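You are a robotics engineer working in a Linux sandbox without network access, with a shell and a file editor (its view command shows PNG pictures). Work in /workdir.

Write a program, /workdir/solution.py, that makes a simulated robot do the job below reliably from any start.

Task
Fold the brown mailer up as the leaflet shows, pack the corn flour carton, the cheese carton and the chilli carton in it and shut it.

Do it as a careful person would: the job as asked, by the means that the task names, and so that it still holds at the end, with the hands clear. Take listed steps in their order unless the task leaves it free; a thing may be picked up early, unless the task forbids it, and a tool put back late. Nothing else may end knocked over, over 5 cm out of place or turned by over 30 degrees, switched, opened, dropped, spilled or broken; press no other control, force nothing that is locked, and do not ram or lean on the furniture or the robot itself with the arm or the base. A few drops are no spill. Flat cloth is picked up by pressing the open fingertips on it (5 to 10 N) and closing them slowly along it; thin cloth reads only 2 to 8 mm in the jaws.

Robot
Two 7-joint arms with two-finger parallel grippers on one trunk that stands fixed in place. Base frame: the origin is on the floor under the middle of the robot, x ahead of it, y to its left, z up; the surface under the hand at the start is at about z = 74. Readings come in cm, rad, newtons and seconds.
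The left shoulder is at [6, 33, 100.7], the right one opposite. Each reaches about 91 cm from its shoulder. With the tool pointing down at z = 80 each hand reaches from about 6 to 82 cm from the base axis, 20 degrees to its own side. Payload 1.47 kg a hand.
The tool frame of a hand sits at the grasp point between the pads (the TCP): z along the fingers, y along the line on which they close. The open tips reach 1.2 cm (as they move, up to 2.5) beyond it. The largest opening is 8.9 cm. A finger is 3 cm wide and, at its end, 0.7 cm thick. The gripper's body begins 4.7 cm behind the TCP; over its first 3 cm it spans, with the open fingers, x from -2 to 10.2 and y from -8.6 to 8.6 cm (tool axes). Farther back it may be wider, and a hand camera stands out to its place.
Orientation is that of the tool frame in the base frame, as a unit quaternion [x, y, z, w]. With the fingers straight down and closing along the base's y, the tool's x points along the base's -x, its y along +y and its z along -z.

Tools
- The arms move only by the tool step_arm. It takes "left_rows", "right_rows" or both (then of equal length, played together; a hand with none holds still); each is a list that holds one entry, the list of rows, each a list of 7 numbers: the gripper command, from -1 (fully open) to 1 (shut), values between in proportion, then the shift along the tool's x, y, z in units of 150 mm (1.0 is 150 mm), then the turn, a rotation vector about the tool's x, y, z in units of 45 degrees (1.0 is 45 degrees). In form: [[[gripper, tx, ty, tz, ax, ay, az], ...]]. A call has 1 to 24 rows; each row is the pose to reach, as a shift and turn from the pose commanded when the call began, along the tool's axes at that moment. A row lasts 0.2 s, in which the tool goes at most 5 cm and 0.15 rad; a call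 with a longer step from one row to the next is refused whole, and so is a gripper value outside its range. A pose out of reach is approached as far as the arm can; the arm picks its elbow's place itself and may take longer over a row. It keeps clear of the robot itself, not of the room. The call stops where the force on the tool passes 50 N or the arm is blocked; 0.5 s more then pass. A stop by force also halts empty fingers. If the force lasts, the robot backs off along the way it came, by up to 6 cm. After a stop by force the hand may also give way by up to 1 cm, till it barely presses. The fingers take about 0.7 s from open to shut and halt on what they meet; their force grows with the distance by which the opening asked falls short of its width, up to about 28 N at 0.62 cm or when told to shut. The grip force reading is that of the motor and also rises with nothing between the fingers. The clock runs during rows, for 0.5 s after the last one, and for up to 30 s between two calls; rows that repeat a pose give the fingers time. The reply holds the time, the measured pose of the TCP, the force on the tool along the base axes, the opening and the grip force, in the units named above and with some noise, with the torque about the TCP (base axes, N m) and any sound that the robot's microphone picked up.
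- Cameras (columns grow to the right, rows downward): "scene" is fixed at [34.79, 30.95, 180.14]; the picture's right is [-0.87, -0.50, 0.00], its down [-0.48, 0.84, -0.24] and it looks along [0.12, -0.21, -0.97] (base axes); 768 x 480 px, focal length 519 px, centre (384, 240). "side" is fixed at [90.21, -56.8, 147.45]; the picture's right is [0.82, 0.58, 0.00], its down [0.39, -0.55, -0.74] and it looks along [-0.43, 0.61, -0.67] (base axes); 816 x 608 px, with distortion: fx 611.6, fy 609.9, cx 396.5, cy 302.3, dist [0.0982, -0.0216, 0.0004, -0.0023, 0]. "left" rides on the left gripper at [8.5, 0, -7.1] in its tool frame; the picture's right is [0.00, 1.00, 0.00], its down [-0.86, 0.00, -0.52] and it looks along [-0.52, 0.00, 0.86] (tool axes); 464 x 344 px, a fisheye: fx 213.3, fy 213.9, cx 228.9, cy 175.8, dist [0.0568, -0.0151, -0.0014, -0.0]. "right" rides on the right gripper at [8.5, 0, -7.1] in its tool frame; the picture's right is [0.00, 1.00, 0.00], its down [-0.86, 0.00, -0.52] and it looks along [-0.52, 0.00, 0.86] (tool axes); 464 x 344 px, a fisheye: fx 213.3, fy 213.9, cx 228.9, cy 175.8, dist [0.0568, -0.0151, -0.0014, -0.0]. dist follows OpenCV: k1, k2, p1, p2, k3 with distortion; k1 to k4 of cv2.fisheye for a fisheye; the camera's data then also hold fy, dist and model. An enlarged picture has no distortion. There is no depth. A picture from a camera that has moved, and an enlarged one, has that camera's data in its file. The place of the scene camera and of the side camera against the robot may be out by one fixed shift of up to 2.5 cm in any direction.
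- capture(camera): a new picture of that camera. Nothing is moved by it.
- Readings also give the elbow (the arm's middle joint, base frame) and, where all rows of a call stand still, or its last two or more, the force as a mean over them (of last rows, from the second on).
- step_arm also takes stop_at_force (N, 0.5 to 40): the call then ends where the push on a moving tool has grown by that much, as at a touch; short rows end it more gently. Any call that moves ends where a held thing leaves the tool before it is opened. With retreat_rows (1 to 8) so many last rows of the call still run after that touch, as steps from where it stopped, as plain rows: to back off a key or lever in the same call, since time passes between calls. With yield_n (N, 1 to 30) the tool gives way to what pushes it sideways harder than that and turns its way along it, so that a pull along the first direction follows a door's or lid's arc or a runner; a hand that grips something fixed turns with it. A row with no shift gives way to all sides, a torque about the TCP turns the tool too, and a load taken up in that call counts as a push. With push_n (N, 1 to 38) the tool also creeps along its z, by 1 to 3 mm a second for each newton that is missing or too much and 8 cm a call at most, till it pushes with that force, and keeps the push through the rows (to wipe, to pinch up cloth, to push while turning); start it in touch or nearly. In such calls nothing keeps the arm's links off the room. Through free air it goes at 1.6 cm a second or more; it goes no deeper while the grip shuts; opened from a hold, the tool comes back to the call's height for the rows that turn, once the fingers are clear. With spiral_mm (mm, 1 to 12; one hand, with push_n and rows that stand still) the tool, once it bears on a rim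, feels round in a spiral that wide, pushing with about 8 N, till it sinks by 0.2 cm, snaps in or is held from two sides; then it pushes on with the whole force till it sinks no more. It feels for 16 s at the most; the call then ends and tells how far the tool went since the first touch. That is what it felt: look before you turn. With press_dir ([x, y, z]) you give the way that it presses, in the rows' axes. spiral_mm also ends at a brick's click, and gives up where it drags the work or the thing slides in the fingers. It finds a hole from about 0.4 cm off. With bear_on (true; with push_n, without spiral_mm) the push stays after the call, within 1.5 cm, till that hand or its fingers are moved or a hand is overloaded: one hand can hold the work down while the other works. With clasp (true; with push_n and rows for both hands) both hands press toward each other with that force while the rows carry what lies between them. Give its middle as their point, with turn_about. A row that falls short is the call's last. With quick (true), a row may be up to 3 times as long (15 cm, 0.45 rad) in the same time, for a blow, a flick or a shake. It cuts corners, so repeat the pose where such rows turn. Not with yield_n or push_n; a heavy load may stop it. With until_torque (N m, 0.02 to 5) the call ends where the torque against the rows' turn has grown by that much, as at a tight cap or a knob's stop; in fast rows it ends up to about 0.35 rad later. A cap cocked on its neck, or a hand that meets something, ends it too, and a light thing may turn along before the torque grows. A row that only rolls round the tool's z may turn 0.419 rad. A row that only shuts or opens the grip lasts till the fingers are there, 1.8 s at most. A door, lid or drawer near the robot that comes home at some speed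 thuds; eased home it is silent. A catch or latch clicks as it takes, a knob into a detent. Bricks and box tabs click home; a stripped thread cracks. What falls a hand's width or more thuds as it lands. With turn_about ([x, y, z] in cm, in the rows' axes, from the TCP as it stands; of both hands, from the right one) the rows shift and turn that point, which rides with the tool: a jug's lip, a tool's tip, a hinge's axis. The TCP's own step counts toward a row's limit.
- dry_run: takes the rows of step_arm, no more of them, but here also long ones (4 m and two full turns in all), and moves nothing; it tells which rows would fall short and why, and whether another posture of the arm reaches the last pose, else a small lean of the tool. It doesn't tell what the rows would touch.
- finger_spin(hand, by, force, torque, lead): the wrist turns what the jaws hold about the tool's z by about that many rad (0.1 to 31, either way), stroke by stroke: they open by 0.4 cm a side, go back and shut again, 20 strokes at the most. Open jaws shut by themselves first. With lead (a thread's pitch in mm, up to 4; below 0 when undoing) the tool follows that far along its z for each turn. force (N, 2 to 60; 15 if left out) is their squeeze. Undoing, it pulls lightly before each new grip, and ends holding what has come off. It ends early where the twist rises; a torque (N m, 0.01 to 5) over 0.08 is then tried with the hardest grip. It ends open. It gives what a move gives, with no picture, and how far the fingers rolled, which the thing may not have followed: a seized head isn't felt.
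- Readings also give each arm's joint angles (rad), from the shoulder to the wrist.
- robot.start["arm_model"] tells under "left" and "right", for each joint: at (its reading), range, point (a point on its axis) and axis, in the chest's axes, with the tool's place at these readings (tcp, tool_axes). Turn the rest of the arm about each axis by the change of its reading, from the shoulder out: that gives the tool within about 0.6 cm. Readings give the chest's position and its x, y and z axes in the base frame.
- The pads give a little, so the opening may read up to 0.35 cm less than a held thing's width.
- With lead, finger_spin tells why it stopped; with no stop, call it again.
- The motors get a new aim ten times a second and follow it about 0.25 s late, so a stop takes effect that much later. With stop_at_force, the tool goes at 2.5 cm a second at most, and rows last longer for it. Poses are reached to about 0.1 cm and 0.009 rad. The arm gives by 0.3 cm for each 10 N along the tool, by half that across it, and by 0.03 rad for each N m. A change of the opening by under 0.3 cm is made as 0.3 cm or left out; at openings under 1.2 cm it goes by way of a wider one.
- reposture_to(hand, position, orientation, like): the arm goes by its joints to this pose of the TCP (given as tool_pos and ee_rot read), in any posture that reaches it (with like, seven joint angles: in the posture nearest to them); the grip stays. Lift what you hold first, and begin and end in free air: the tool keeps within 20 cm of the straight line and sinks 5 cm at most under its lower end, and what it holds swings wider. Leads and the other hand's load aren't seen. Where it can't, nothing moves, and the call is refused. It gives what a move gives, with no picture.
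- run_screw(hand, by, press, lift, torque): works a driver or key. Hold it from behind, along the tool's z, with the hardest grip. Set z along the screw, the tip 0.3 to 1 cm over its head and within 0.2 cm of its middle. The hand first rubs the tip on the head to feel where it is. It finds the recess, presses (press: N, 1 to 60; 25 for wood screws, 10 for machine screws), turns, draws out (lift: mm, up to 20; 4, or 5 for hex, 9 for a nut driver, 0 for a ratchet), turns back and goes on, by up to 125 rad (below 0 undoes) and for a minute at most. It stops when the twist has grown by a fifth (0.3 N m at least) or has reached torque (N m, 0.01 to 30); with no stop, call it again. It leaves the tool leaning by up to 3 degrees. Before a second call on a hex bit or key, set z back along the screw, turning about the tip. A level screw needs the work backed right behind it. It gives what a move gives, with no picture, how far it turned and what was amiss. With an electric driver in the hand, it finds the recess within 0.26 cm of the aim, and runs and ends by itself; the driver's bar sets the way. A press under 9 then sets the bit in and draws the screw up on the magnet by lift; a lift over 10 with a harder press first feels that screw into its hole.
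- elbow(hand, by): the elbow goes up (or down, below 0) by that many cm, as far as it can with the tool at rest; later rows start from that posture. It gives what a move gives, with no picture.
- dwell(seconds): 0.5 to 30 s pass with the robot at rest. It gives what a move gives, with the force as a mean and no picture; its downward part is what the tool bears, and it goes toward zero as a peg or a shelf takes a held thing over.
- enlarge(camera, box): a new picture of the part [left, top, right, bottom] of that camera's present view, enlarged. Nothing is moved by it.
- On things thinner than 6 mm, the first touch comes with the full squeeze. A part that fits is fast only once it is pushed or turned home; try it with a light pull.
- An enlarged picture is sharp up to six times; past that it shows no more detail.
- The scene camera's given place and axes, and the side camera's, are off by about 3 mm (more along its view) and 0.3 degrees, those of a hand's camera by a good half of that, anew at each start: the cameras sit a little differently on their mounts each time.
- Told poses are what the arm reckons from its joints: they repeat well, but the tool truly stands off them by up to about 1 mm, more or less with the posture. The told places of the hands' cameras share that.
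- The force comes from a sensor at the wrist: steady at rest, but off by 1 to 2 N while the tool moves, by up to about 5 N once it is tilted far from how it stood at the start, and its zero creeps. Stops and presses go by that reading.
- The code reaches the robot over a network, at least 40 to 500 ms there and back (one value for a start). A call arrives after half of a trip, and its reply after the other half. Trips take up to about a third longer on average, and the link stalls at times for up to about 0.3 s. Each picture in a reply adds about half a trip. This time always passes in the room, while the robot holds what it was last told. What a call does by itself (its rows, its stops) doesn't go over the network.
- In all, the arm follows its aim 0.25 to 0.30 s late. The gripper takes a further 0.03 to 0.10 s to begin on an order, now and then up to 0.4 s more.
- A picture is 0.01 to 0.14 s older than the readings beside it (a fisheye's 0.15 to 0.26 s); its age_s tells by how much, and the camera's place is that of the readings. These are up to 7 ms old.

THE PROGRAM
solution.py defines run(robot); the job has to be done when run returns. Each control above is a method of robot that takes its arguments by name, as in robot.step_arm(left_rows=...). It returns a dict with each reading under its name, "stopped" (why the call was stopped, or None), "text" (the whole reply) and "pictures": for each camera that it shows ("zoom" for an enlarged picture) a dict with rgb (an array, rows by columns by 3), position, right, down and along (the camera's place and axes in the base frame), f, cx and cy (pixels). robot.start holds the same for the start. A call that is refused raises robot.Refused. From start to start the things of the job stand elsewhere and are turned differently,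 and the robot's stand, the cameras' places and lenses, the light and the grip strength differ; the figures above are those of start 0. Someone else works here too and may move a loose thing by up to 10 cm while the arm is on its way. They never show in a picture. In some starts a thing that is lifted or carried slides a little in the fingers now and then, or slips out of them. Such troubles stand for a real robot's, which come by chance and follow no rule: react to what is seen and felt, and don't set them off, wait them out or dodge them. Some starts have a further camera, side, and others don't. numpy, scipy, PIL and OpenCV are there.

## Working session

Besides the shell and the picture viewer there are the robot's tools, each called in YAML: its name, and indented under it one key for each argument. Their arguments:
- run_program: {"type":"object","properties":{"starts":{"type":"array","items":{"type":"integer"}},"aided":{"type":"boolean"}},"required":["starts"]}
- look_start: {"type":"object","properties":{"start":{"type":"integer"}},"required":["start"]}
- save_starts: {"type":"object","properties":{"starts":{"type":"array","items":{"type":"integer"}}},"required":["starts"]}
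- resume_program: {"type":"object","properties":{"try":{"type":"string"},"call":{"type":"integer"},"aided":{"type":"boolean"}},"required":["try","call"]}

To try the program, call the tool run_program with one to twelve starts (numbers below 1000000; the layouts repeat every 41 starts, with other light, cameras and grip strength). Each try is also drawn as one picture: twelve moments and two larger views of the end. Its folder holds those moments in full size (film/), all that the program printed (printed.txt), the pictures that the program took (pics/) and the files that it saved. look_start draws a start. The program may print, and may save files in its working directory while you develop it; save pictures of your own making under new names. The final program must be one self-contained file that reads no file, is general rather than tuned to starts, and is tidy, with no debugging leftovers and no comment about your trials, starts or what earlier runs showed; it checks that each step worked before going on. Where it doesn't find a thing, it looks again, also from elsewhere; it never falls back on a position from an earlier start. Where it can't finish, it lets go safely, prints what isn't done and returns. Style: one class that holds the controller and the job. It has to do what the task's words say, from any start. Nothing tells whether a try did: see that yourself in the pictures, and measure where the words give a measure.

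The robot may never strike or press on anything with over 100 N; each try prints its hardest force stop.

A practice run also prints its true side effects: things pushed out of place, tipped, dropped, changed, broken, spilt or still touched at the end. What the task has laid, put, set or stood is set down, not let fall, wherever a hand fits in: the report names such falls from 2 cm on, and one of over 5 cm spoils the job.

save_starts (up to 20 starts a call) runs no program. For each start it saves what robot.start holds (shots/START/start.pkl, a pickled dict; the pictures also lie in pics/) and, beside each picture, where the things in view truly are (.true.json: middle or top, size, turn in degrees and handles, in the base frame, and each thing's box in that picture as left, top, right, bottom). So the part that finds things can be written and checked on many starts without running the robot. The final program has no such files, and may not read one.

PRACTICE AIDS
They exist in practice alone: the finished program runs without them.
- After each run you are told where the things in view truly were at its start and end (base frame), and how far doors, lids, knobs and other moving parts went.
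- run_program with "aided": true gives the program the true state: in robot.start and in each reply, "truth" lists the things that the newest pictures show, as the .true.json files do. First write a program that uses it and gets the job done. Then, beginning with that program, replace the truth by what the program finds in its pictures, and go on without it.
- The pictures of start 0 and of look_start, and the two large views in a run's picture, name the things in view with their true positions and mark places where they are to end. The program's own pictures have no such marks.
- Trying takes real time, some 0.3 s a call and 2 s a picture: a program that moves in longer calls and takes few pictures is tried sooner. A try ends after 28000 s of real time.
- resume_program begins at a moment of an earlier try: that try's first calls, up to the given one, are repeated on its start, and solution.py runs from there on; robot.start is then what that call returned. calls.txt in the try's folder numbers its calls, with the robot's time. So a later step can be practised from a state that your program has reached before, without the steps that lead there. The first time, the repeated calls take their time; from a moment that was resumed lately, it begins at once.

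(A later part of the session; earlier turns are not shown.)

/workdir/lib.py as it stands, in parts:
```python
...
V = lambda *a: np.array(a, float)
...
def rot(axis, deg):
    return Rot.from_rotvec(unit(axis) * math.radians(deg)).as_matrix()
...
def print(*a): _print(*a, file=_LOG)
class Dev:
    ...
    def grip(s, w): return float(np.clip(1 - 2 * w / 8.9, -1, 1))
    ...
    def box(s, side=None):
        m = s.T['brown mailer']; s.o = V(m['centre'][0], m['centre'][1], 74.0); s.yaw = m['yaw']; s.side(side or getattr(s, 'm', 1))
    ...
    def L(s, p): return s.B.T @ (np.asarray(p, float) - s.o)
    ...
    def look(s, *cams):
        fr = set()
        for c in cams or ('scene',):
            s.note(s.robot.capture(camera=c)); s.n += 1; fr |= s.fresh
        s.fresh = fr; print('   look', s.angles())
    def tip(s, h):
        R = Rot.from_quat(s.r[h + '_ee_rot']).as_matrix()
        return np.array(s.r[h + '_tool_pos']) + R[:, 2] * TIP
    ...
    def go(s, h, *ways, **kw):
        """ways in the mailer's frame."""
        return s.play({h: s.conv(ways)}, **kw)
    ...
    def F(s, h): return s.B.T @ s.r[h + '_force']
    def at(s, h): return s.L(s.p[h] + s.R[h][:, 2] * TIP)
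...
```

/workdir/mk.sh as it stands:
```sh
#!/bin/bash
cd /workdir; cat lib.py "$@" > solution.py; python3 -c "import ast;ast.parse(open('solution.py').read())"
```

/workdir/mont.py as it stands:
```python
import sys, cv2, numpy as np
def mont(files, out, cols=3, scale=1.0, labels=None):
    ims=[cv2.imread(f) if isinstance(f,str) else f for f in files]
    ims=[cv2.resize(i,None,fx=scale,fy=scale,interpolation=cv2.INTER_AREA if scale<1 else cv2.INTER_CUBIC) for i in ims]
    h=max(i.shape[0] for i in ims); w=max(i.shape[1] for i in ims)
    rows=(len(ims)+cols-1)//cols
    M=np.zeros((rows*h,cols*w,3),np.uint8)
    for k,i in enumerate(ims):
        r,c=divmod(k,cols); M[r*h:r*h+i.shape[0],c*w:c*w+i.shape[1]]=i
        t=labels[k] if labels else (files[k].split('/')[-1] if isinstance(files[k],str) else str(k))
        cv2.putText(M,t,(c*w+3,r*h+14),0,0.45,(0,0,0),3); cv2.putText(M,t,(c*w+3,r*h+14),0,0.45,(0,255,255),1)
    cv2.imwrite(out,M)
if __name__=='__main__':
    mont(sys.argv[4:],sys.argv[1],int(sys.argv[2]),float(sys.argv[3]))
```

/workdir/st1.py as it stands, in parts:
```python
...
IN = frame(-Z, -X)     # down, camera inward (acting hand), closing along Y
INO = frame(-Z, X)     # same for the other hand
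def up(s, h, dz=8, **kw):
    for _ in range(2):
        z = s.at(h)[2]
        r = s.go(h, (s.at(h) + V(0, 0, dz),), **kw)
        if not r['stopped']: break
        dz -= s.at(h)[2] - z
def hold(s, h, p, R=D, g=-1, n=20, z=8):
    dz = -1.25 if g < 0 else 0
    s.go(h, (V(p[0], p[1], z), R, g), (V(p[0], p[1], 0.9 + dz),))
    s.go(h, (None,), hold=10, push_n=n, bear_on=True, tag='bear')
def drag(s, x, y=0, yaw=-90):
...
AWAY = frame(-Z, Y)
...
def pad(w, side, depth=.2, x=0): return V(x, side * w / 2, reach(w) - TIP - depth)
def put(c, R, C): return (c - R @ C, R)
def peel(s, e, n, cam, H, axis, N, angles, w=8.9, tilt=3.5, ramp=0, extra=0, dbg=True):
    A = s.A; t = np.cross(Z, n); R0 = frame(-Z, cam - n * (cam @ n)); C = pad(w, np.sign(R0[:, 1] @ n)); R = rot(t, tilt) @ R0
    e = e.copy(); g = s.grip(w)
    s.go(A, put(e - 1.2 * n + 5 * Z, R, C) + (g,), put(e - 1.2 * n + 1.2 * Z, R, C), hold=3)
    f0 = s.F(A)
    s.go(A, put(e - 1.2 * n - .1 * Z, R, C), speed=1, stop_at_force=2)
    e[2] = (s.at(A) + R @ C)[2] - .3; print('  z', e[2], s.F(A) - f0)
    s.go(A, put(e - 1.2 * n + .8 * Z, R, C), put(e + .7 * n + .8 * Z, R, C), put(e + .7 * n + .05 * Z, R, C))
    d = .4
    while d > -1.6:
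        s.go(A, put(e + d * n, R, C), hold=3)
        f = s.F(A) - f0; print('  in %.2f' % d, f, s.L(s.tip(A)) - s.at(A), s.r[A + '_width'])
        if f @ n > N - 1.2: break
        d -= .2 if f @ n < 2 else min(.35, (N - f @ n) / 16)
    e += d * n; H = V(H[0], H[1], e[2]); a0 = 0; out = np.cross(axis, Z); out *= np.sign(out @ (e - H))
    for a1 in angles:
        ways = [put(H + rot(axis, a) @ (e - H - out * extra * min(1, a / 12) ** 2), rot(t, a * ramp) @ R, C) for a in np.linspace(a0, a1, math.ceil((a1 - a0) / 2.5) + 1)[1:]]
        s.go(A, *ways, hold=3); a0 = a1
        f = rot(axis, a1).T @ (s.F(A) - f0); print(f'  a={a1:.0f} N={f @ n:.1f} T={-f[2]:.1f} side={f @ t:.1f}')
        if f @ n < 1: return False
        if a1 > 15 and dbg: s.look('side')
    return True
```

resume_program:
  try: "016_start6"
  call: 12
  aided: true

```text
start 6: the program ran to its end; ended at 54 s after 22 calls; force stops 0; side effects: tb box is still touched; picture: runs/025_start6/film.png
truly, at the start (base frame, cm): brown mailer middle [51.4, 10.6, 74.1], turned -93.0 degrees; corn flour carton middle [52.4, 47.3, 75.0], turned 92.0 degrees; brown mailer inside top [51.8, 10.6, 74.3], turned -93.0 degrees; cheese carton middle [47.2, -25.0, 74.9], turned 36.0 degrees; chilli carton middle [69.6, -19.0, 74.9], turned -163.0 degrees; brown mailer right inner wall middle [50.3, -10.6, 74.1], turned to 0.0 degrees (shut 90.0, open 0.0); brown mailer right wall top middle [50.5, -7.1, 74.1], turned to 0.0 degrees (shut 90.0, open 0.0); brown mailer left front ear middle [42.6, 24.4, 74.1], turned to -0.0 degrees (shut 90.0, open 0.0); brown mailer right outer wall middle [50.7, -3.5, 74.1], turned to 0.0 degrees (shut 90.0, open 0.0); brown mailer right back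 ear middle [60.2, -3.3, 74.1], turned to 0.0 degrees (shut 90.0, open 0.0); brown mailer left outer wall middle [52.2, 24.7, 74.1], turned to 0.0 degrees (shut 90.0, open 0.0); brown mailer left wall top middle [52.4, 28.2, 74.1], turned to 0.0 degrees (shut 90.0, open 0.0); brown mailer left inner wall middle [52.6, 31.8, 74.1], turned to 0.0 degrees (shut 90.0, open 0.0); brown mailer front wall middle [41.8, 11.1, 74.1], turned to 0.0 degrees (shut 90.0, open 0.0); brown mailer right front ear middle [41.2, -2.3, 74.1], turned to -0.0 degrees (shut 90.0, open 0.0); brown mailer right lid wing middle [70.0, -2.6, 74.1], turned to 0.0 degrees (shut 90.0, open 0.0)
truly, at the end (base frame, cm): brown mailer middle [50.3, 0.4, 74.1], turned -88.0 degrees; corn flour carton middle [52.4, 47.3, 75.0], turned 92.0 degrees; brown mailer inside top [50.7, 0.4, 74.3], turned -88.0 degrees; cheese carton middle [46.9, -27.4, 74.9], turned 18.0 degrees; chilli carton middle [69.6, -19.0, 74.9], turned -163.0 degrees; brown mailer back wall middle [60.0, 0.8, 74.2], turned to 0.0 degrees (shut 90.0, open 0.0); brown mailer front wall middle [40.7, 0.0, 74.2], turned to 0.0 degrees (shut 90.0, open 0.0); brown mailer right front ear middle [41.3, -13.3, 74.2], turned to 0.0 degrees (shut 90.0, open 0.0); brown mailer left outer wall middle [49.8, 14.5, 74.2], turned to 0.1 degrees (shut 90.0, open 0.0); brown mailer left back ear middle [59.3, 14.1, 74.2], turned to 0.0 degrees (shut 90.0, open 0.0); brown mailer right outer wall middle [50.9, -13.7, 74.2], turned to 0.1 degrees (shut 90.0, open 0.0); brown mailer right back ear middle [60.3, -12.6, 74.2], turned to 0.0 degrees (shut 90.0, open 0.0); brown mailer lid middle [69.5, 1.1, 74.2], turned to -0.0 degrees (shut 90.0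, open 0.0); brown mailer left wall top middle [49.7, 18.1, 74.2], turned to -0.0 degrees (shut 90.0, open 0.0); brown mailer left front ear middle [40.3, 13.4, 74.2], turned to 0.1 degrees (shut 90.0, open 0.0); brown mailer right wall top middle [51.0, -17.3, 74.2], turned to 0.0 degrees (shut 90.0, open 0.0)
truly, parts that move: brown mailer right inner wall turns from 90 (shut) to 0 (open) degrees: 0 at the start, 0 to 0.1 on the way, 0.1 at the end; brown mailer right wall top turns from 90 (shut) to 0 (open) degrees: 0 at the start, -0.1 to 0 on the way, 0 at the end; brown mailer left front ear turns from 90 (shut) to 0 (open) degrees: -0 at the start, -0 to 0.1 on the way, 0.1 at the end; brown mailer right outer wall turns from 90 (shut) to 0 (open) degrees: 0 at the start, 0 to 0.1 on the way, 0.1 at the end; brown mailer right back ear turns from 90 (shut) to 0 (open) degrees: 0 at the start, 0 to 0 on the way, 0 at the end; brown mailer left outer wall turns from 90 (shut) to 0 (open) degrees: 0 at the start, 0 to 0.1 on the way, 0.1 at the end; brown mailer left wall top turns from 90 (shut) to 0 (open) degrees: 0 at the start, 0 to 0 on the way, -0 at the end; brown mailer left inner wall turns from 90 (shut) to 0 (open) degrees: 0 at the start, 0 to 0.1 on the way, 0.1 at the end
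```

```bash
cd /workdir; d=$(ls -d runs/*|tail -1); cat $d/log.txt
```

```text
   look M[49.3, 0.7, 74.2] y-90.0 t0 
#5 bear t=29.9 l:[-0.74  2.81 -1.08] F[-5.7 -9.8 29.5] w8.95 r:[15.86 -9.1  10.02] F[-0.5  0.3 -0.2] w8.89   
#7  t=33.6 l:[-0.73  2.83 -1.08] F[-5.4 -9.4 29.5] w8.95 r:[ 7.39 -9.8   0.43] F[0.3 0.2 0.2] w3.96 stopped in row 6 (right hand): the force on the tool changed by as much as   
  z 0.21981547587486344 [0.1 0.2 0.4]
  in 0.40 [-1.2 -0.2  1.9] [-0.03  0.07  0.02] 4.0
  in 0.20 [ 0.1  0.3 -0.2] [-0.03  0.06  0.04] 3.96
  in 0.00 [-0.8  0.3  1.1] [-0.02  0.12  0.02] 3.96
  in -0.20 [ 0.7 -1.   2.9] [-0.04  0.02  0.01] 4.0
  in -0.40 [ 0.2 -2.5  0.5] [ 0.02 -0.07  0.01] 4.0
  in -0.75 [ 0.6 -4.1  1.5] [ 0.08 -0.15 -0.03] 4.05
  in -1.10 [ 1.3 -7.7  2.7] [ 0.11 -0.32 -0.03] 4.11
  in -1.43 [  2.3 -10.4   4. ] [ 0.09 -0.42 -0.04] 4.16
  in -1.59 [  3.  -11.8   5.2] [ 0.09 -0.55 -0.04] 4.2
  a=6 N=8.2 T=1.8 side=2.5
  a=12 N=8.4 T=2.7 side=2.3
  a=20 N=-0.0 T=0.1 side=-0.3
   look M[50.3, 0.4, 74.1] y-88.0 t0 
```

```bash
cd /workdir; python3 - <<'E'
t=open('st1.py').read()
a=t.index("    d = .4\n")
t=t[:a]+'''    d = .3; L = e - V(H[0], H[1], e[2]); out = np.cross(axis, Z); out *= np.sign(out @ L); L = out * (out @ L)
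    while d > -3:
        s.go(A, put(e + d * n, R, C), hold=3)
        f = s.F(A) - f0; print('  in %.2f' % d, f, s.L(s.tip(A)) - s.at(A), s.r[A + '_width'])
        if f @ n > N - 1.2: break
        d -= .25 if f @ n < 2 else min(.6, (N - f @ n) / 14)
    give = -n * min(-d, N / 20); H = e + d * n - L - give; a0 = 0; d = 0
    for a1 in angles:
        ways = [put(H + rot(axis, a) @ (L + give + d * n - out * extra * min(1, a / 12) ** 2), rot(t, a * ramp) @ R, C) for a in np.linspace(a0, a1, math.ceil((a1 - a0) / 2.5) + 1)[1:]]
        s.go(A, *ways, hold=3); a0 = a1
        f = rot(axis, a1).T @ (s.F(A) - f0); print(f'  a={a1:.0f} d={d:.2f} N={f @ n:.1f} T={-f[2]:.1f} side={f @ t:.1f}', s.F(s.O))
        if f @ n < 1: return False
        if not extra: d += float(np.clip((f @ n - N) / 14, -.3, .1))
        if a1 > 15 and dbg: s.look('side')
    return True
'''
open('st1.py','w').write(t)
E
cat > e3.py <<'E'
def run(robot):
    s = Dev(robot); s.look('scene'); s.box(1); A = s.A
    s.go(s.O, (V(-10, 2, 10), INO)); s.go(A, (V(16, -9, 10), IN))
    hold(s, s.O, (0.5, 3), AWAY, n=34)
    ok = peel(s, V(5.5, -12.85, 0), -Y, -X, V(0, -6.4, 0), -X, 15, (3, 7, 12, 18, 25, 32, 40, 50), w=4, tilt=5.5)
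    s.go(A, (s.at(A) + V(0, -3, 4),)); s.look('side')
E
./mk.sh st1.py e3.py
```

```text
(no output)
```

resume_program:
  try: "016_start6"
  call: 12
  aided: true

```text
start 6: the program ran to its end; ended at 54 s after 23 calls; force stops 1, the hardest at 50 N; side effects: tb box is still touched; picture: runs/026_start6/film.png
truly, at the start (base frame, cm): brown mailer middle [51.4, 10.6, 74.1], turned -93.0 degrees; corn flour carton middle [52.4, 47.3, 75.0], turned 92.0 degrees; brown mailer inside top [51.8, 10.6, 74.3], turned -93.0 degrees; cheese carton middle [47.2, -25.0, 74.9], turned 36.0 degrees; chilli carton middle [69.6, -19.0, 74.9], turned -163.0 degrees; brown mailer right inner wall middle [50.3, -10.6, 74.1], turned to 0.0 degrees (shut 90.0, open 0.0); brown mailer right wall top middle [50.5, -7.1, 74.1], turned to 0.0 degrees (shut 90.0, open 0.0); brown mailer left front ear middle [42.6, 24.4, 74.1], turned to -0.0 degrees (shut 90.0, open 0.0); brown mailer right outer wall middle [50.7, -3.5, 74.1], turned to 0.0 degrees (shut 90.0, open 0.0); brown mailer right back ear middle [60.2, -3.3, 74.1], turned to 0.0 degrees (shut 90.0, open 0.0); brown mailer left outer wall middle [52.2, 24.7, 74.1], turned to 0.0 degrees (shut 90.0, open 0.0); brown mailer left wall top middle [52.4, 28.2, 74.1], turned to 0.0 degrees (shut 90.0, open 0.0); brown mailer left inner wall middle [52.6, 31.8, 74.1], turned to 0.0 degrees (shut 90.0, open 0.0); brown mailer front wall middle [41.8, 11.1, 74.1], turned to 0.0 degrees (shut 90.0, open 0.0); brown mailer right front ear middle [41.2, -2.3, 74.1], turned to -0.0 degrees (shut 90.0, open 0.0); brown mailer right lid wing middle [70.0, -2.6, 74.1], turned to 0.0 degrees (shut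 90.0, open 0.0)
truly, at the end (base frame, cm): brown mailer middle [50.8, 0.4, 74.1], turned -88.0 degrees; corn flour carton middle [52.4, 47.3, 75.0], turned 92.0 degrees; brown mailer inside top [51.2, 0.4, 74.3], turned -88.0 degrees; cheese carton middle [46.9, -27.4, 74.9], turned 17.0 degrees; chilli carton middle [69.6, -19.0, 74.9], turned -163.0 degrees; brown mailer back wall middle [60.5, 0.8, 74.1], turned to 0.0 degrees (shut 90.0, open 0.0); brown mailer front wall middle [41.2, 0.1, 74.2], turned to 0.1 degrees (shut 90.0, open 0.0); brown mailer right front ear middle [41.8, -13.3, 74.2], turned to 0.0 degrees (shut 90.0, open 0.0); brown mailer right outer wall middle [51.4, -13.7, 74.2], turned to 0.1 degrees (shut 90.0, open 0.0); brown mailer right back ear middle [60.9, -12.6, 74.2], turned to 0.0 degrees (shut 90.0, open 0.0); brown mailer left outer wall middle [50.3, 14.5, 74.2], turned to 0.1 degrees (shut 90.0, open 0.0); brown mailer left back ear middle [59.9, 14.1, 74.2], turned to 0.0 degrees (shut 90.0, open 0.0); brown mailer lid middle [70.0, 1.1, 74.1], turned to -0.0 degrees (shut 90.0, open 0.0); brown mailer right wall top middle [51.5, -17.2, 74.2], turned to -0.0 degrees (shut 90.0, open 0.0); brown mailer left wall top middle [50.2, 18.1, 74.2], turned to -0.0 degrees (shut 90.0, open 0.0); brown mailer left front ear middle [40.8, 13.4, 74.2], turned to 0.1 degrees (shut 90.0, open 0.0)
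truly, parts that move: brown mailer right inner wall turns from 90 (shut) to 0 (open) degrees: 0 at the start, 0 to 0.1 on the way, 0.1 at the end; brown mailer right wall top turns from 90 (shut) to 0 (open) degrees: 0 at the start, -0.1 to 0 on the way, -0 at the end; brown mailer left front ear turns from 90 (shut) to 0 (open) degrees: -0 at the start, -0 to 0.1 on the way, 0.1 at the end; brown mailer right outer wall turns from 90 (shut) to 0 (open) degrees: 0 at the start, 0 to 0.1 on the way, 0.1 at the end; brown mailer right back ear turns from 90 (shut) to 0 (open) degrees: 0 at the start, 0 to 0 on the way, 0 at the end; brown mailer left outer wall turns from 90 (shut) to 0 (open) degrees: 0 at the start, 0 to 0.1 on the way, 0.1 at the end; brown mailer left wall top turns from 90 (shut) to 0 (open) degrees: 0 at the start, 0 to 0 on the way, -0 at the end; brown mailer left inner wall turns from 90 (shut) to 0 (open) degrees: 0 at the start, 0 to 0.1 on the way, 0.1 at the end
```

```bash
cd /workdir; d=$(ls -d runs/*|tail -1); cat $d/log.txt
```

```text
   look M[49.3, 0.7, 74.2] y-90.0 t0 
#5 bear t=29.7 l:[ 0.81  3.31 -1.07] F[ -7.6 -12.1  34.2] w8.95 r:[15.86 -9.07 10.04] F[-0.5  0.3 -0.3] w8.89   
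#7  t=33.5 l:[ 0.86  3.36 -1.08] F[ -5.9 -10.4  33.2] w8.95 r:[ 5.34 -9.79  0.45] F[ 0.4 -0.  -0.2] w3.96 stopped in row 6 (right hand): the force on the tool changed by as much as   
  z 0.24083742483632503 [0.4 0.1 0.5]
  in 0.30 [0.  0.4 0.2] [0.05 0.04 0.03] 3.96
  in 0.05 [0.5 0.3 0.3] [ 0.02  0.08 -0.  ] 3.96
  in -0.20 [-0.2  0.3  0.2] [0.07 0.05 0.04] 3.96
  in -0.45 [ 0.1 -2.8  0.3] [ 0.05 -0.08 -0.03] 4.05
  in -1.05 [ 1.  -7.4  3. ] [ 0.06 -0.37 -0.07] 4.11
  in -1.59 [  1.8 -10.5   4.1] [ 0.07 -0.49 -0.09] 4.16
  in -1.91 [  2.1 -12.1   2.9] [ 0.09 -0.65 -0.11] 4.2
  in -2.12 [  3.1 -13.2   3.9] [ 0.12 -0.72 -0.1 ] 4.25
  in -2.25 [  3.2 -13.7   4.6] [ 0.1  -0.7  -0.11] 4.25
  in -2.34 [  2.2 -14.4   4.7] [ 0.1  -0.78 -0.12] 4.25
  a=3 d=0.00 N=13.5 T=0.4 side=1.0 [-3.   1.8 32.8]
  a=7 d=-0.11 N=14.5 T=2.0 side=1.9 [-2.9  2.1 32.6]
#21  t=53.0 l:[ 0.89  4.23 -1.14] F[-0.1 -1.5  3.4] w9.0 r:[ 5.69 -8.97  0.76] F[ 0.5  0.3 -0.7] w3.96 stopped in row 3 (left hand): the force on the tool passed its limit at 50  ['stops so far: 1, the hardest at 50 N'] 
  a=12 d=-0.15 N=-0.4 T=-0.1 side=0.5 [-0.1 -1.5  3.4]
#22  t=54.0 l:[ 0.92  4.26 -1.11] F[-0.3 -1.   3.4] w8.95 r:[  5.68 -12.05   4.71] F[ 0.  0. -1.] w3.96  ['stops so far: 1, the hardest at 50 N'] 
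   look M[50.8, 0.4, 74.1] y-88.0 t0 
```

```bash
cd /workdir
python3 - <<'E'
t=open('st1.py').read()
a=t.index("def peel(")
t=t[:a]+'''def peel(s, N=7, angles=(12, 24, 36, 48)):
    A = s.A; E = rot(Z, -19.5); n = E @ Y; C = pad(8.9, 1, x=1.35); e = V(12.4, 23.7, 0) - E @ X * 1.35
    R = E @ rot(Z, 2) @ rot(X, -3.5) @ IN
    s.go(A, put(e + n + 4 * Z, R, C) + (-1,), put(e + n + .9 * Z, R, C), hold=3)
    f0 = s.F(A)
    s.go(A, put(e + n - .3 * Z, R, C), speed=1, stop_at_force=2)
    e[2] = (s.at(A) + R @ C)[2] - .02; d = .4
    while d > -1.2:
        s.go(A, put(e + d * n, R, C), hold=3); f = (s.F(A) - f0) @ n
        if f > N - 1.2: break
        d -= .2 if f < 2 else .15
    print('  engaged', d, f)
    e += d * n; H = V(0, 6.4, e[2]); a0 = 0
    for a1 in angles:
        s.go(A, *[put(H + rot(X, a) @ (e - H - Y * .15 * min(1, a / 12)), R, C) for a in np.linspace(a0, a1, 7)[1:]], hold=3); a0 = a1
        f = (rot(X, a1) @ E).T @ (s.F(A) - f0); print(f'  a={a1:.0f} N={f[1]:.1f} T={-f[2]:.1f} fx={f[0]:.1f}')
        if f[1] < 1: break
    s.go(A, (s.at(A) + V(0, 2, 2),))
    return f[1] >= 1
def ramp(a, xs, ys): return float(np.interp(a, xs, ys))
def raise_lid(s):
    A = s.A
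    def pose(a, off=0, w=8.9):
        R = rot(X, -ramp(a, (10, 70), (18, 0))) @ rot(Z, -ramp(a, (10, 90), (17, 0))) @ rot(Y, ramp(a, (20, 75), (0, 45))) @ IN
        c = V(ramp(a, (20, 75), (12.6, 14.2)), 6.4, .15) + rot(X, a) @ Y * (ramp(a, (10, 25, 75), (17.2, 16.6, 16.2)) + off)
        return put(c, R, pad(w, 1, ramp(a, (10, 30, 80), (1.8, 2.2, 3.4)))) + (s.grip(w),)
    p = pose(9, 2)
    s.go(A, (p[0] + 8 * Z,) + p[1:], p)
    for part in ((9, 11, 14, 17, 20, 25, 30), range(35, 91, 5)):
        s.go(A, *[pose(a) for a in part], speed=12, hold=2, tag='lid'); s.look('side')
    s.go(A, *[pose(90, 0, w) for w in (7, 5, 3, 1.5, .3)], (None, None, 1), hold=4, tag='pinch'); s.look('side')
def lever_front(s, end=65):
    A, O = s.A, s.O
    up(s, O); s.look('side'); s.box()
    hold(s, O, (-4, -9.8), n=20)
    p = s.at(A)
    for part in (range(5, 31, 5), range(35, end + 1, 5)):
        s.go(A, *[(p + (rot(X, a) @ Y - Y) * 12.8,) for a in part], speed=12, hold=2, tag='lever'); s.look('side')
    s.go(O, (s.at(O) + V(-1, -4, 6),), (s.at(O) + V(-14, -6, 14),), tag='off'); s.look('side')
    s.go(A, (p + V(0, 0, 10),), (p,), speed=8, hold=2, tag='down'); s.look('side')
    s.go(A, (None, None, -1), hold=3); s.go(A, (s.at(A) + V(6, 1, 6),)); s.look('side')
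'''
open('st1.py','w').write(t)
E
cat > e3.py <<'E'
def run(robot):
    s = Dev(robot); s.look('scene'); s.box(1); A = s.A
    hold(s, s.O, (-5, 1), n=22)
    peel(s); s.look('side'); s.box()
    raise_lid(s)
    lever_front(s)
E
./mk.sh st1.py e3.py; cat > show.sh <<'E'
#!/bin/bash
# show.sh N cols scale : log + montage of last N side/zoom pictures
cd /workdir; d=$(ls -d runs/*|tail -1); echo $d; cut -c1-230 $d/log.txt
python3 mont.py v/a.png ${2:-3} ${3:-0.5} $(ls $d/pics/*_${4:-side}.png | tail -${1:-6})
E
chmod +x show.sh
```

```text
(no output)
```

resume_program:
  try: "016_start6"
  call: 12
  aided: true

```text
start 6: the program ran to its end; ended at 74 s after 37 calls; force stops 0; side effects: none; picture: runs/027_start6/film.png
truly, at the start (base frame, cm): brown mailer middle [51.4, 10.6, 74.1], turned -93.0 degrees; corn flour carton middle [52.4, 47.3, 75.0], turned 92.0 degrees; brown mailer inside top [51.8, 10.6, 74.3], turned -93.0 degrees; cheese carton middle [47.2, -25.0, 74.9], turned 36.0 degrees; chilli carton middle [69.6, -19.0, 74.9], turned -163.0 degrees; brown mailer right inner wall middle [50.3, -10.6, 74.1], turned to 0.0 degrees (shut 90.0, open 0.0); brown mailer right wall top middle [50.5, -7.1, 74.1], turned to 0.0 degrees (shut 90.0, open 0.0); brown mailer left front ear middle [42.6, 24.4, 74.1], turned to -0.0 degrees (shut 90.0, open 0.0); brown mailer right outer wall middle [50.7, -3.5, 74.1], turned to 0.0 degrees (shut 90.0, open 0.0); brown mailer right back ear middle [60.2, -3.3, 74.1], turned to 0.0 degrees (shut 90.0, open 0.0); brown mailer left outer wall middle [52.2, 24.7, 74.1], turned to 0.0 degrees (shut 90.0, open 0.0); brown mailer left wall top middle [52.4, 28.2, 74.1], turned to 0.0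 degrees (shut 90.0, open 0.0); brown mailer left inner wall middle [52.6, 31.8, 74.1], turned to 0.0 degrees (shut 90.0, open 0.0); brown mailer front wall middle [41.8, 11.1, 74.1], turned to 0.0 degrees (shut 90.0, open 0.0); brown mailer right front ear middle [41.2, -2.3, 74.1], turned to -0.0 degrees (shut 90.0, open 0.0); brown mailer right lid wing middle [70.0, -2.6, 74.1], turned to 0.0 degrees (shut 90.0, open 0.0)
truly, at the end (base frame, cm): brown mailer middle [49.5, 0.6, 74.2], turned -90.0 degrees; corn flour carton middle [52.4, 47.3, 75.0], turned 92.0 degrees; brown mailer inside top [49.9, 0.6, 74.3], turned -90.0 degrees; cheese carton middle [46.8, -27.3, 74.9], turned 19.0 degrees; chilli carton middle [69.6, -19.0, 74.9], turned -163.0 degrees; brown mailer left front ear middle [40.0, 14.0, 74.2], turned to 0.0 degrees (shut 90.0, open 0.0); brown mailer left wall top middle [49.5, 18.3, 74.2], turned to -0.0 degrees (shut 90.0, open 0.0); brown mailer left inner wall middle [49.5, 21.8, 74.2], turned to 0.1 degrees (shut 90.0, open 0.0); brown mailer left outer wall middle [49.5, 14.7, 74.2], turned to 0.0 degrees (shut 90.0, open 0.0); brown mailer right back ear middle [58.9, -12.8, 74.7], turned to 0.0 degrees (shut 90.0, open 0.0); brown mailer right inner wall middle [49.5, -20.6, 74.2], turned to 0.1 degrees (shut 90.0, open 0.0); brown mailer right wall top middle [49.5, -17.1, 74.2], turned to -0.1 degrees (shut 90.0, open 0.0); brown mailer right outer wall middle [49.5, -13.5, 74.2], turned to 0.0 degrees (shut 90.0, open 0.0); brown mailer front wall middle [39.9, 0.6, 74.2], turned to -0.0 degrees (shut 90.0, open 0.0); brown mailer right lid wing middle [68.5, -11.5, 76.4], turned to 0.9 degrees (shut 90.0, open 0.0); brown mailer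 right front ear middle [40.0, -12.8, 74.2], turned to 0.0 degrees (shut 90.0, open 0.0)
truly, parts that move: brown mailer right inner wall turns from 90 (shut) to 0 (open) degrees: 0 at the start, 0 to 0.1 on the way, 0.1 at the end; brown mailer right wall top turns from 90 (shut) to 0 (open) degrees: 0 at the start, -0.1 to 0 on the way, -0.1 at the end; brown mailer left front ear turns from 90 (shut) to 0 (open) degrees: -0 at the start, -0 to -0 on the way, 0 at the end; brown mailer right outer wall turns from 90 (shut) to 0 (open) degrees: 0 at the start, 0 to 0 on the way, 0 at the end; brown mailer right back ear turns from 90 (shut) to 0 (open) degrees: 0 at the start, 0 to 0 on the way, 0 at the end; brown mailer left outer wall turns from 90 (shut) to 0 (open) degrees: 0 at the start, 0 to 0 on the way, 0 at the end; brown mailer left wall top turns from 90 (shut) to 0 (open) degrees: 0 at the start, 0 to 0 on the way, -0 at the end; brown mailer left inner wall turns from 90 (shut) to 0 (open) degrees: 0 at the start, 0 to 0.1 on the way, 0.1 at the end
```

```bash
cd /workdir; ./show.sh 9
```

```text
runs/027_start6
   look M[49.3, 0.7, 74.2] y-90.0 t0 
#3 bear t=20.6 l:[-4.76  1.16 -1.05] F[-3.8 -8.2 22.8] w8.91 r:[17.99 -0.57  9.49] F[-0.3  0.  -0.6] w8.89   
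#5  t=26.6 l:[-4.74  1.18 -1.05] F[-3.5 -7.7 22.5] w8.91 r:[11.36 20.35 -0.9 ] F[-0.1  0.4 -0.2] w8.89 stopped in row 5 (right hand): the force on the tool changed by as much as   
  engaged -0.09999999999999998 7.470379414271864
  a=12 N=6.9 T=0.9 fx=-0.4
  a=24 N=6.3 T=1.6 fx=1.0
  a=36 N=5.4 T=2.3 fx=0.7
  a=48 N=5.2 T=1.6 fx=1.3
   look M[49.5, 0.6, 74.1] y-90.0 t0 BW=10 L=-2 RLW=1
  !! short right [ 70.65 -10.7   77.95] [68.18, -10.39, 87.75]
#16  t=45.4 l:[-4.81  0.99 -1.06] F[-3.1 -7.4 22. ] w8.95 r:[10.98 18.17 11.3 ] F[ 0.   0.2 -0.7] w8.89  ['right hand out of reach, approached as far as the arm can: row 2 (row 2: the arm is stretched; short by 3.1 cm and 0.105 ra
  !! short right [ 65.83 -11.18  82.41] [68.22, -10.58, 84.77]
#17 lid t=46.4 l:[-4.81  1.   -1.06] F[-3.1 -7.2 21.9] w8.95 r:[11.16 18.14  8.34] F[-0.2  0.1 -0.5] w8.89  ['right hand out of reach, approached as far as the arm can: row 2 (row 2: the arm is stretched; short by 1.0 cm and 0.017
   look M[49.5, 0.6, 74.1] y-90.0 t0 BW=10 L=-2 RLW=1
#19 lid t=50.3 l:[-4.81  1.   -1.06] F[-3.  -7.1 21.9] w8.95 r:[10.92  1.86 13.03] F[-0.1  0.3 -0.5] w8.89   
   look M[49.5, 0.6, 74.1] y-90.0 t0 BW=10
#21 pinch t=53.4 l:[-4.81  1.01 -1.06] F[-3.  -7.  21.8] w8.95 r:[11.77  6.24 13.95] F[ 0.   0.2 -0.6]   
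   look M[49.5, 0.6, 74.1] y-90.0 t0 BW=10
  !! short left [50.47  5.43 83.45] [50.28, 5.67, 82.18]
   look M[49.6, 0.6, 75.2] y-90.0 t9 BW=10
#26 bear t=59.2 l:[-3.89 -9.63 -1.05] F[-4.8 -6.2 20.6] w8.91 r:[11.74  6.14 13.94] F[-0.2  0.2 -0.7]   
#27 lever t=61.4 l:[-3.88 -9.62 -1.05] F[-4.7 -6.  20.3] w8.91 r:[11.74  4.45 20.28] F[-0.1  0.2 -0.2]   
   look M[49.6, 0.6, 74.2] y-90.0 t0 BW=11
#29 lever t=63.9 l:[-3.87 -9.62 -1.05] F[-4.6 -5.8 20.1] w8.91 r:[11.73 -1.25 25.52] F[ 0.   0.4 -0.5]   
   look M[49.6, 0.6, 74.2] y-90.0 t0 BW=11
#31 off t=65.8 l:[-18.01 -15.69  11.98] F[-0.  -0.2  0. ] w8.89 r:[11.74 -1.19 25.49] F[-0.1  0.3 -0.8]   
   look M[49.5, 0.6, 74.2] y-90.0 t0 
#33 down t=70.1 l:[-18.01 -15.68  11.99] F[ 0.1 -0.2  0. ] w8.89 r:[11.74  6.15 13.91] F[-0.1  0.2 -0.3]   
   look M[49.5, 0.6, 74.2] y-90.0 t0 BW=11 RLW=1
   look M[49.5, 0.6, 74.2] y-90.0 t0 RLW=1
```

View /workdir/v/a.png

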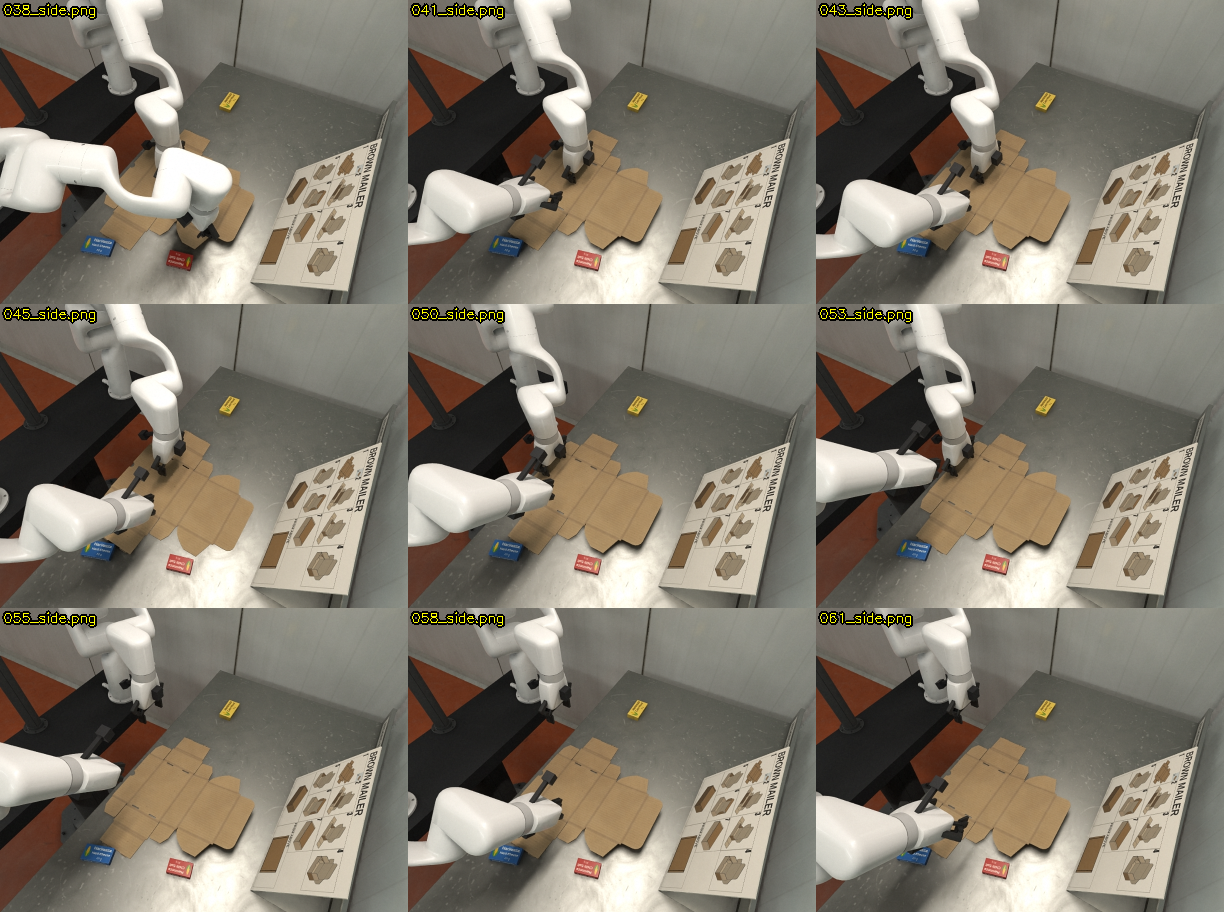

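```bash
cd /workdir
python3 - <<'E'
t=open('st1.py').read()
a=t.index("def raise_lid("); b=t.index("def lever_front(")
t=t[:a]+'''def shove(s, h, dx, dy=0):
    s.go(h, (s.at(h) + V(dx, dy, 0),), push_n=10, speed=6, hold=1, tag='shove')
def raise_lid(s):
    A = s.A; r = 17.5
    def pose(a, off=0, w=8.9):
        k = ramp(a, (25, 75), (0, 1))
        R = rot(Z, 17 * (1 - k)) @ rot(Y, 45 * k) @ IN
        c = V(11.8 + 2.4 * k, 6.4, .15) + rot(X, a) @ Y * (r + off - 1.3 * k)
        return put(c, R, pad(w, 1, 2.7 + .7 * k, 1.5 * (1 - k))) + (s.grip(w),)
    p = pose(11, 1.2)
    s.go(A, (p[0] + 6 * Z,) + p[1:], p, hold=3); f0 = s.F(A); r += .6
    while r > 16.2:
        s.go(A, pose(11), hold=3); f = (s.F(A) - f0)[1]
        if f > 2.5: break
        r -= .2
    print('  r', r, f)
    for part in ((14, 17, 20, 25, 30), range(35, 91, 5)):
        s.go(A, *[pose(a) for a in part], speed=12, hold=2, tag='lid'); s.look('side')
    s.go(A, *[pose(90, 0, w) for w in (7, 5, 3, 1.5, .3)], (None, None, 1), hold=4, tag='pinch'); s.look('side')
'''+t[b:]
open('st1.py','w').write(t)
E
cat > e3.py <<'E'
def run(robot):
    s = Dev(robot); s.box(1); A = s.A
    drag(s, 47.3, 3); s.look('scene'); s.box(1)
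    hold(s, s.O, (-5, 1), n=22)
    peel(s); s.look('side'); s.box()
    raise_lid(s)
    lever_front(s)
E
./mk.sh st1.py e3.py
```

```text
(no output)
```

run_program:
  starts: [6]
  aided: true

```text
start 6: the program ran to its end; ended at 84 s after 52 calls; force stops 0; side effects: none; picture: runs/028_start6/film.png
truly, at the start (base frame, cm): brown mailer middle [51.4, 10.6, 74.1], turned -93.0 degrees; corn flour carton middle [52.4, 47.3, 75.0], turned 92.0 degrees; brown mailer inside top [51.8, 10.6, 74.3], turned -93.0 degrees; cheese carton middle [47.2, -25.0, 74.9], turned 36.0 degrees; chilli carton middle [69.6, -19.0, 74.9], turned -163.0 degrees; brown mailer right inner wall middle [50.3, -10.6, 74.1], turned to 0.0 degrees (shut 90.0, open 0.0); brown mailer right wall top middle [50.5, -7.1, 74.1], turned to 0.0 degrees (shut 90.0, open 0.0); brown mailer left front ear middle [42.6, 24.4, 74.1], turned to -0.0 degrees (shut 90.0, open 0.0); brown mailer right outer wall middle [50.7, -3.5, 74.1], turned to 0.0 degrees (shut 90.0, open 0.0); brown mailer right back ear middle [60.2, -3.3, 74.1], turned to 0.0 degrees (shut 90.0, open 0.0); brown mailer left outer wall middle [52.2, 24.7, 74.1], turned to 0.0 degrees (shut 90.0, open 0.0); brown mailer left wall top middle [52.4, 28.2, 74.1], turned to 0.0 degrees (shut 90.0, open 0.0); brown mailer left inner wall middle [52.6, 31.8, 74.1], turned to 0.0 degrees (shut 90.0, open 0.0); brown mailer front wall middle [41.8, 11.1, 74.1], turned to 0.0 degrees (shut 90.0, open 0.0); brown mailer right front ear middle [41.2, -2.3, 74.1], turned to -0.0 degrees (shut 90.0, open 0.0); brown mailer right lid wing middle [70.0, -2.6, 74.1], turned to 0.0 degrees (shut 90.0, open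 0.0)
truly, at the end (base frame, cm): brown mailer middle [41.5, 4.8, 74.1], turned -100.0 degrees; corn flour carton middle [52.4, 47.3, 75.0], turned 92.0 degrees; brown mailer inside top [41.9, 4.8, 74.3], turned -100.0 degrees; cheese carton middle [45.7, -25.9, 74.9], turned 48.0 degrees; chilli carton middle [77.6, -24.1, 74.9], turned -162.0 degrees; brown mailer left front ear middle [34.8, 19.6, 75.7], turned to 0.6 degrees (shut 90.0, open 0.0); brown mailer right lid wing middle [54.9, -9.8, 83.0], turned to 1.4 degrees (shut 90.0, open 0.0); brown mailer left outer wall middle [43.9, 18.7, 74.2], turned to 0.4 degrees (shut 90.0, open 0.0); brown mailer left wall top middle [44.6, 22.3, 74.2], turned to -0.1 degrees (shut 90.0, open 0.0); brown mailer front wall middle [32.4, 6.5, 75.7], turned to 28.9 degrees (shut 90.0, open 0.0); brown mailer left inner wall middle [45.2, 25.7, 74.2], turned to 0.1 degrees (shut 90.0, open 0.0); brown mailer tuck flap middle [63.4, 1.0, 89.2], turned to -0.0 degrees (shut 90.0, open 0.0); brown mailer right back ear middle [47.7, -9.8, 76.3], turned to 0.0 degrees (shut 90.0, open 0.0); brown mailer lid middle [56.9, 2.1, 82.9], turned to 0.5 degrees (shut 90.0, open 0.0); brown mailer left back ear middle [52.4, 16.5, 76.3], turned to 0.0 degrees (shut 90.0, open 0.0); brown mailer right wall top middle [38.4, -12.6, 74.2], turned to 0.1 degrees (shut 90.0, open 0.0)
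truly, parts that move: brown mailer right inner wall turns from 90 (shut) to 0 (open) degrees: 0 at the start, 0 to 0.1 on the way, 0 at the end; brown mailer right wall top turns from 90 (shut) to 0 (open) degrees: 0 at the start, -0.1 to 0.1 on the way, 0.1 at the end; brown mailer left front ear turns from 90 (shut) to 0 (open) degrees: -0 at the start, -0 to 0.6 on the way, 0.6 at the end; brown mailer right outer wall turns from 90 (shut) to 0 (open) degrees: 0 at the start, 0 to 0.6 on the way, 0 at the end; brown mailer right back ear turns from 90 (shut) to 0 (open) degrees: 0 at the start, 0 to 0 on the way, 0 at the end; brown mailer left outer wall turns from 90 (shut) to 0 (open) degrees: 0 at the start, 0 to 0.4 on the way, 0.4 at the end; brown mailer left wall top turns from 90 (shut) to 0 (open) degrees: 0 at the start, -0.1 to 0.1 on the way, -0.1 at the end; brown mailer left inner wall turns from 90 (shut) to 0 (open) degrees: 0 at the start, 0 to 0.1 on the way, 0.1 at the end
```

```bash
cd /workdir; ./show.sh 9
```

```text
runs/028_start6
   look M[51.4, 10.6, 74.1] y-93.0 t0 
#3 press t=5.3 l:[-13.99  -0.03  -1.01] F[-0.3 -3.7  8.9] w8.91 r:[14.    0.08 -1.02] F[ 2.9 -3.7  9.8] w8.91   
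#4 drag t=7.7 l:[-6.3  -4.03 -1.04] F[-3.3  1.5  9.9] w8.95 r:[21.42 -2.62 -1.06] F[-3.1  1.5  9.9] w9.0   
   look M[48.0, 4.5, 74.2] y-90.0 t0 
#8 press t=12.7 l:[-13.87  -0.38  -1.02] F[-1.3 -3.4  9.5] w8.91 r:[14.19 -0.26 -1.07] F[ 0.1 -1.1 10.5] w8.95   
#9 drag t=13.9 l:[-12.58  -0.8   -1.04] F[-4.6  1.4  8.7] w8.91 r:[15.55 -0.8  -1.02] F[-2.7  1.9  8.1] w8.95   
   look M[47.6, 3.5, 74.1] y-90.0 t0 
   look M[47.6, 3.5, 74.1] y-90.0 t0 
#14 bear t=20.0 l:[-4.69  0.75 -1.06] F[-3.6 -8.1 22.2] w8.91 r:[17.8  -0.56  9.56] F[-0.2 -0.1 -0.9] w8.89   
#16  t=25.5 l:[-4.68  0.78 -1.06] F[-3.5 -7.6 21.9] w8.91 r:[11.78 20.16 -0.93] F[ 0.   0.2 -0.1] w8.89 stopped in row 2 (right hand): the force on the tool changed by as much as   
  engaged -0.15 6.168315052725554
  a=12 N=5.0 T=2.8 fx=1.2
  a=24 N=4.8 T=3.0 fx=0.9
  a=36 N=4.2 T=3.3 fx=1.8
  a=48 N=3.4 T=2.5 fx=2.2
   look M[47.7, 3.4, 74.1] y-91.0 t0 BW=10 L=-2 RLW=1
  r 17.500000000000004 5.099223245297596
#32 lid t=52.7 l:[-4.8   0.64 -1.1 ] F[-3.3 -7.  21.2] w8.95 r:[14.26 17.77  5.  ] F[0.9 6.7 2.2] w8.91   
   look M[47.6, 3.4, 74.1] y-91.0 t0 BW=25 L=5 RLW=2
#34 lid t=56.2 l:[-4.8   0.65 -1.11] F[-3.4 -5.8 21.2] w9.0 r:[10.79  1.96 13.12] F[0.2 1.7 0.5] w8.89   
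   look M[47.6, 3.4, 74.1] y-91.0 t0 BW=84 L=9 RLW=4
#36 pinch t=64.0 l:[-4.8   0.66 -1.11] F[-3.4 -5.7 21. ] w9.0 r:[11.67  6.37 13.98] F[1.6 2.1 1.5] w0.33   
   look M[47.6, 3.4, 74.1] y-92.0 t0 BW=88 L=3
  !! short left [48.36  8.18 83.44] [48.31, 8.43, 82.29]
   look M[47.2, 3.4, 74.2] y-91.0 t0 BW=86 L=4
#41 bear t=69.8 l:[-3.87 -9.83 -1.05] F[-4.2 -5.8 19.7] w8.91 r:[11.59  6.79 13.94] F[-0.4  1.   1.5] w0.33   
#42 lever t=72.0 l:[-3.86 -9.82 -1.03] F[-3.2 -7.4 20. ] w8.91 r:[11.61  5.04 20.3 ] F[ 0.  -0.3 -3.3] w0.33   
   look M[46.2, 3.4, 77.3] y-91.0 t29 BW=57 FW=29 L=2
#44 lever t=74.5 l:[-3.85 -9.71 -1.01] F[-2.2 -5.6 19.1] w8.91 r:[11.58 -0.66 25.43] F[-2.5 -0.3 -7.4] w0.33   
   look M[43.7, 3.5, 79.9] y-91.0 t63 BW=28 FW=62 L=-1
#46 off t=76.6 l:[-17.95 -15.79  12.14] F[0.2 0.1 0.1] w8.89 r:[11.69 -0.54 25.61] F[ 0.1 -0.3 -0.7] w0.29   
   look M[42.9, 3.5, 80.8] y-92.0 t51 BW=40 LFE=1 L=-1 RLW=-1
#48 down t=80.1 l:[-17.94 -15.77  12.14] F[ 0.1  0.  -0.1] w8.89 r:[11.59  6.76 13.9 ] F[-0.2  0.4 -0.1] w0.33   
   look M[46.3, 3.3, 74.2] y-90.0 t0 BW=82 LFE=1 L=7 RLW=1 ROW=1
   look M[41.5, 4.8, 74.1] y-100.0 t0 FW=29 LFE=1 L=0 RLW=1
```

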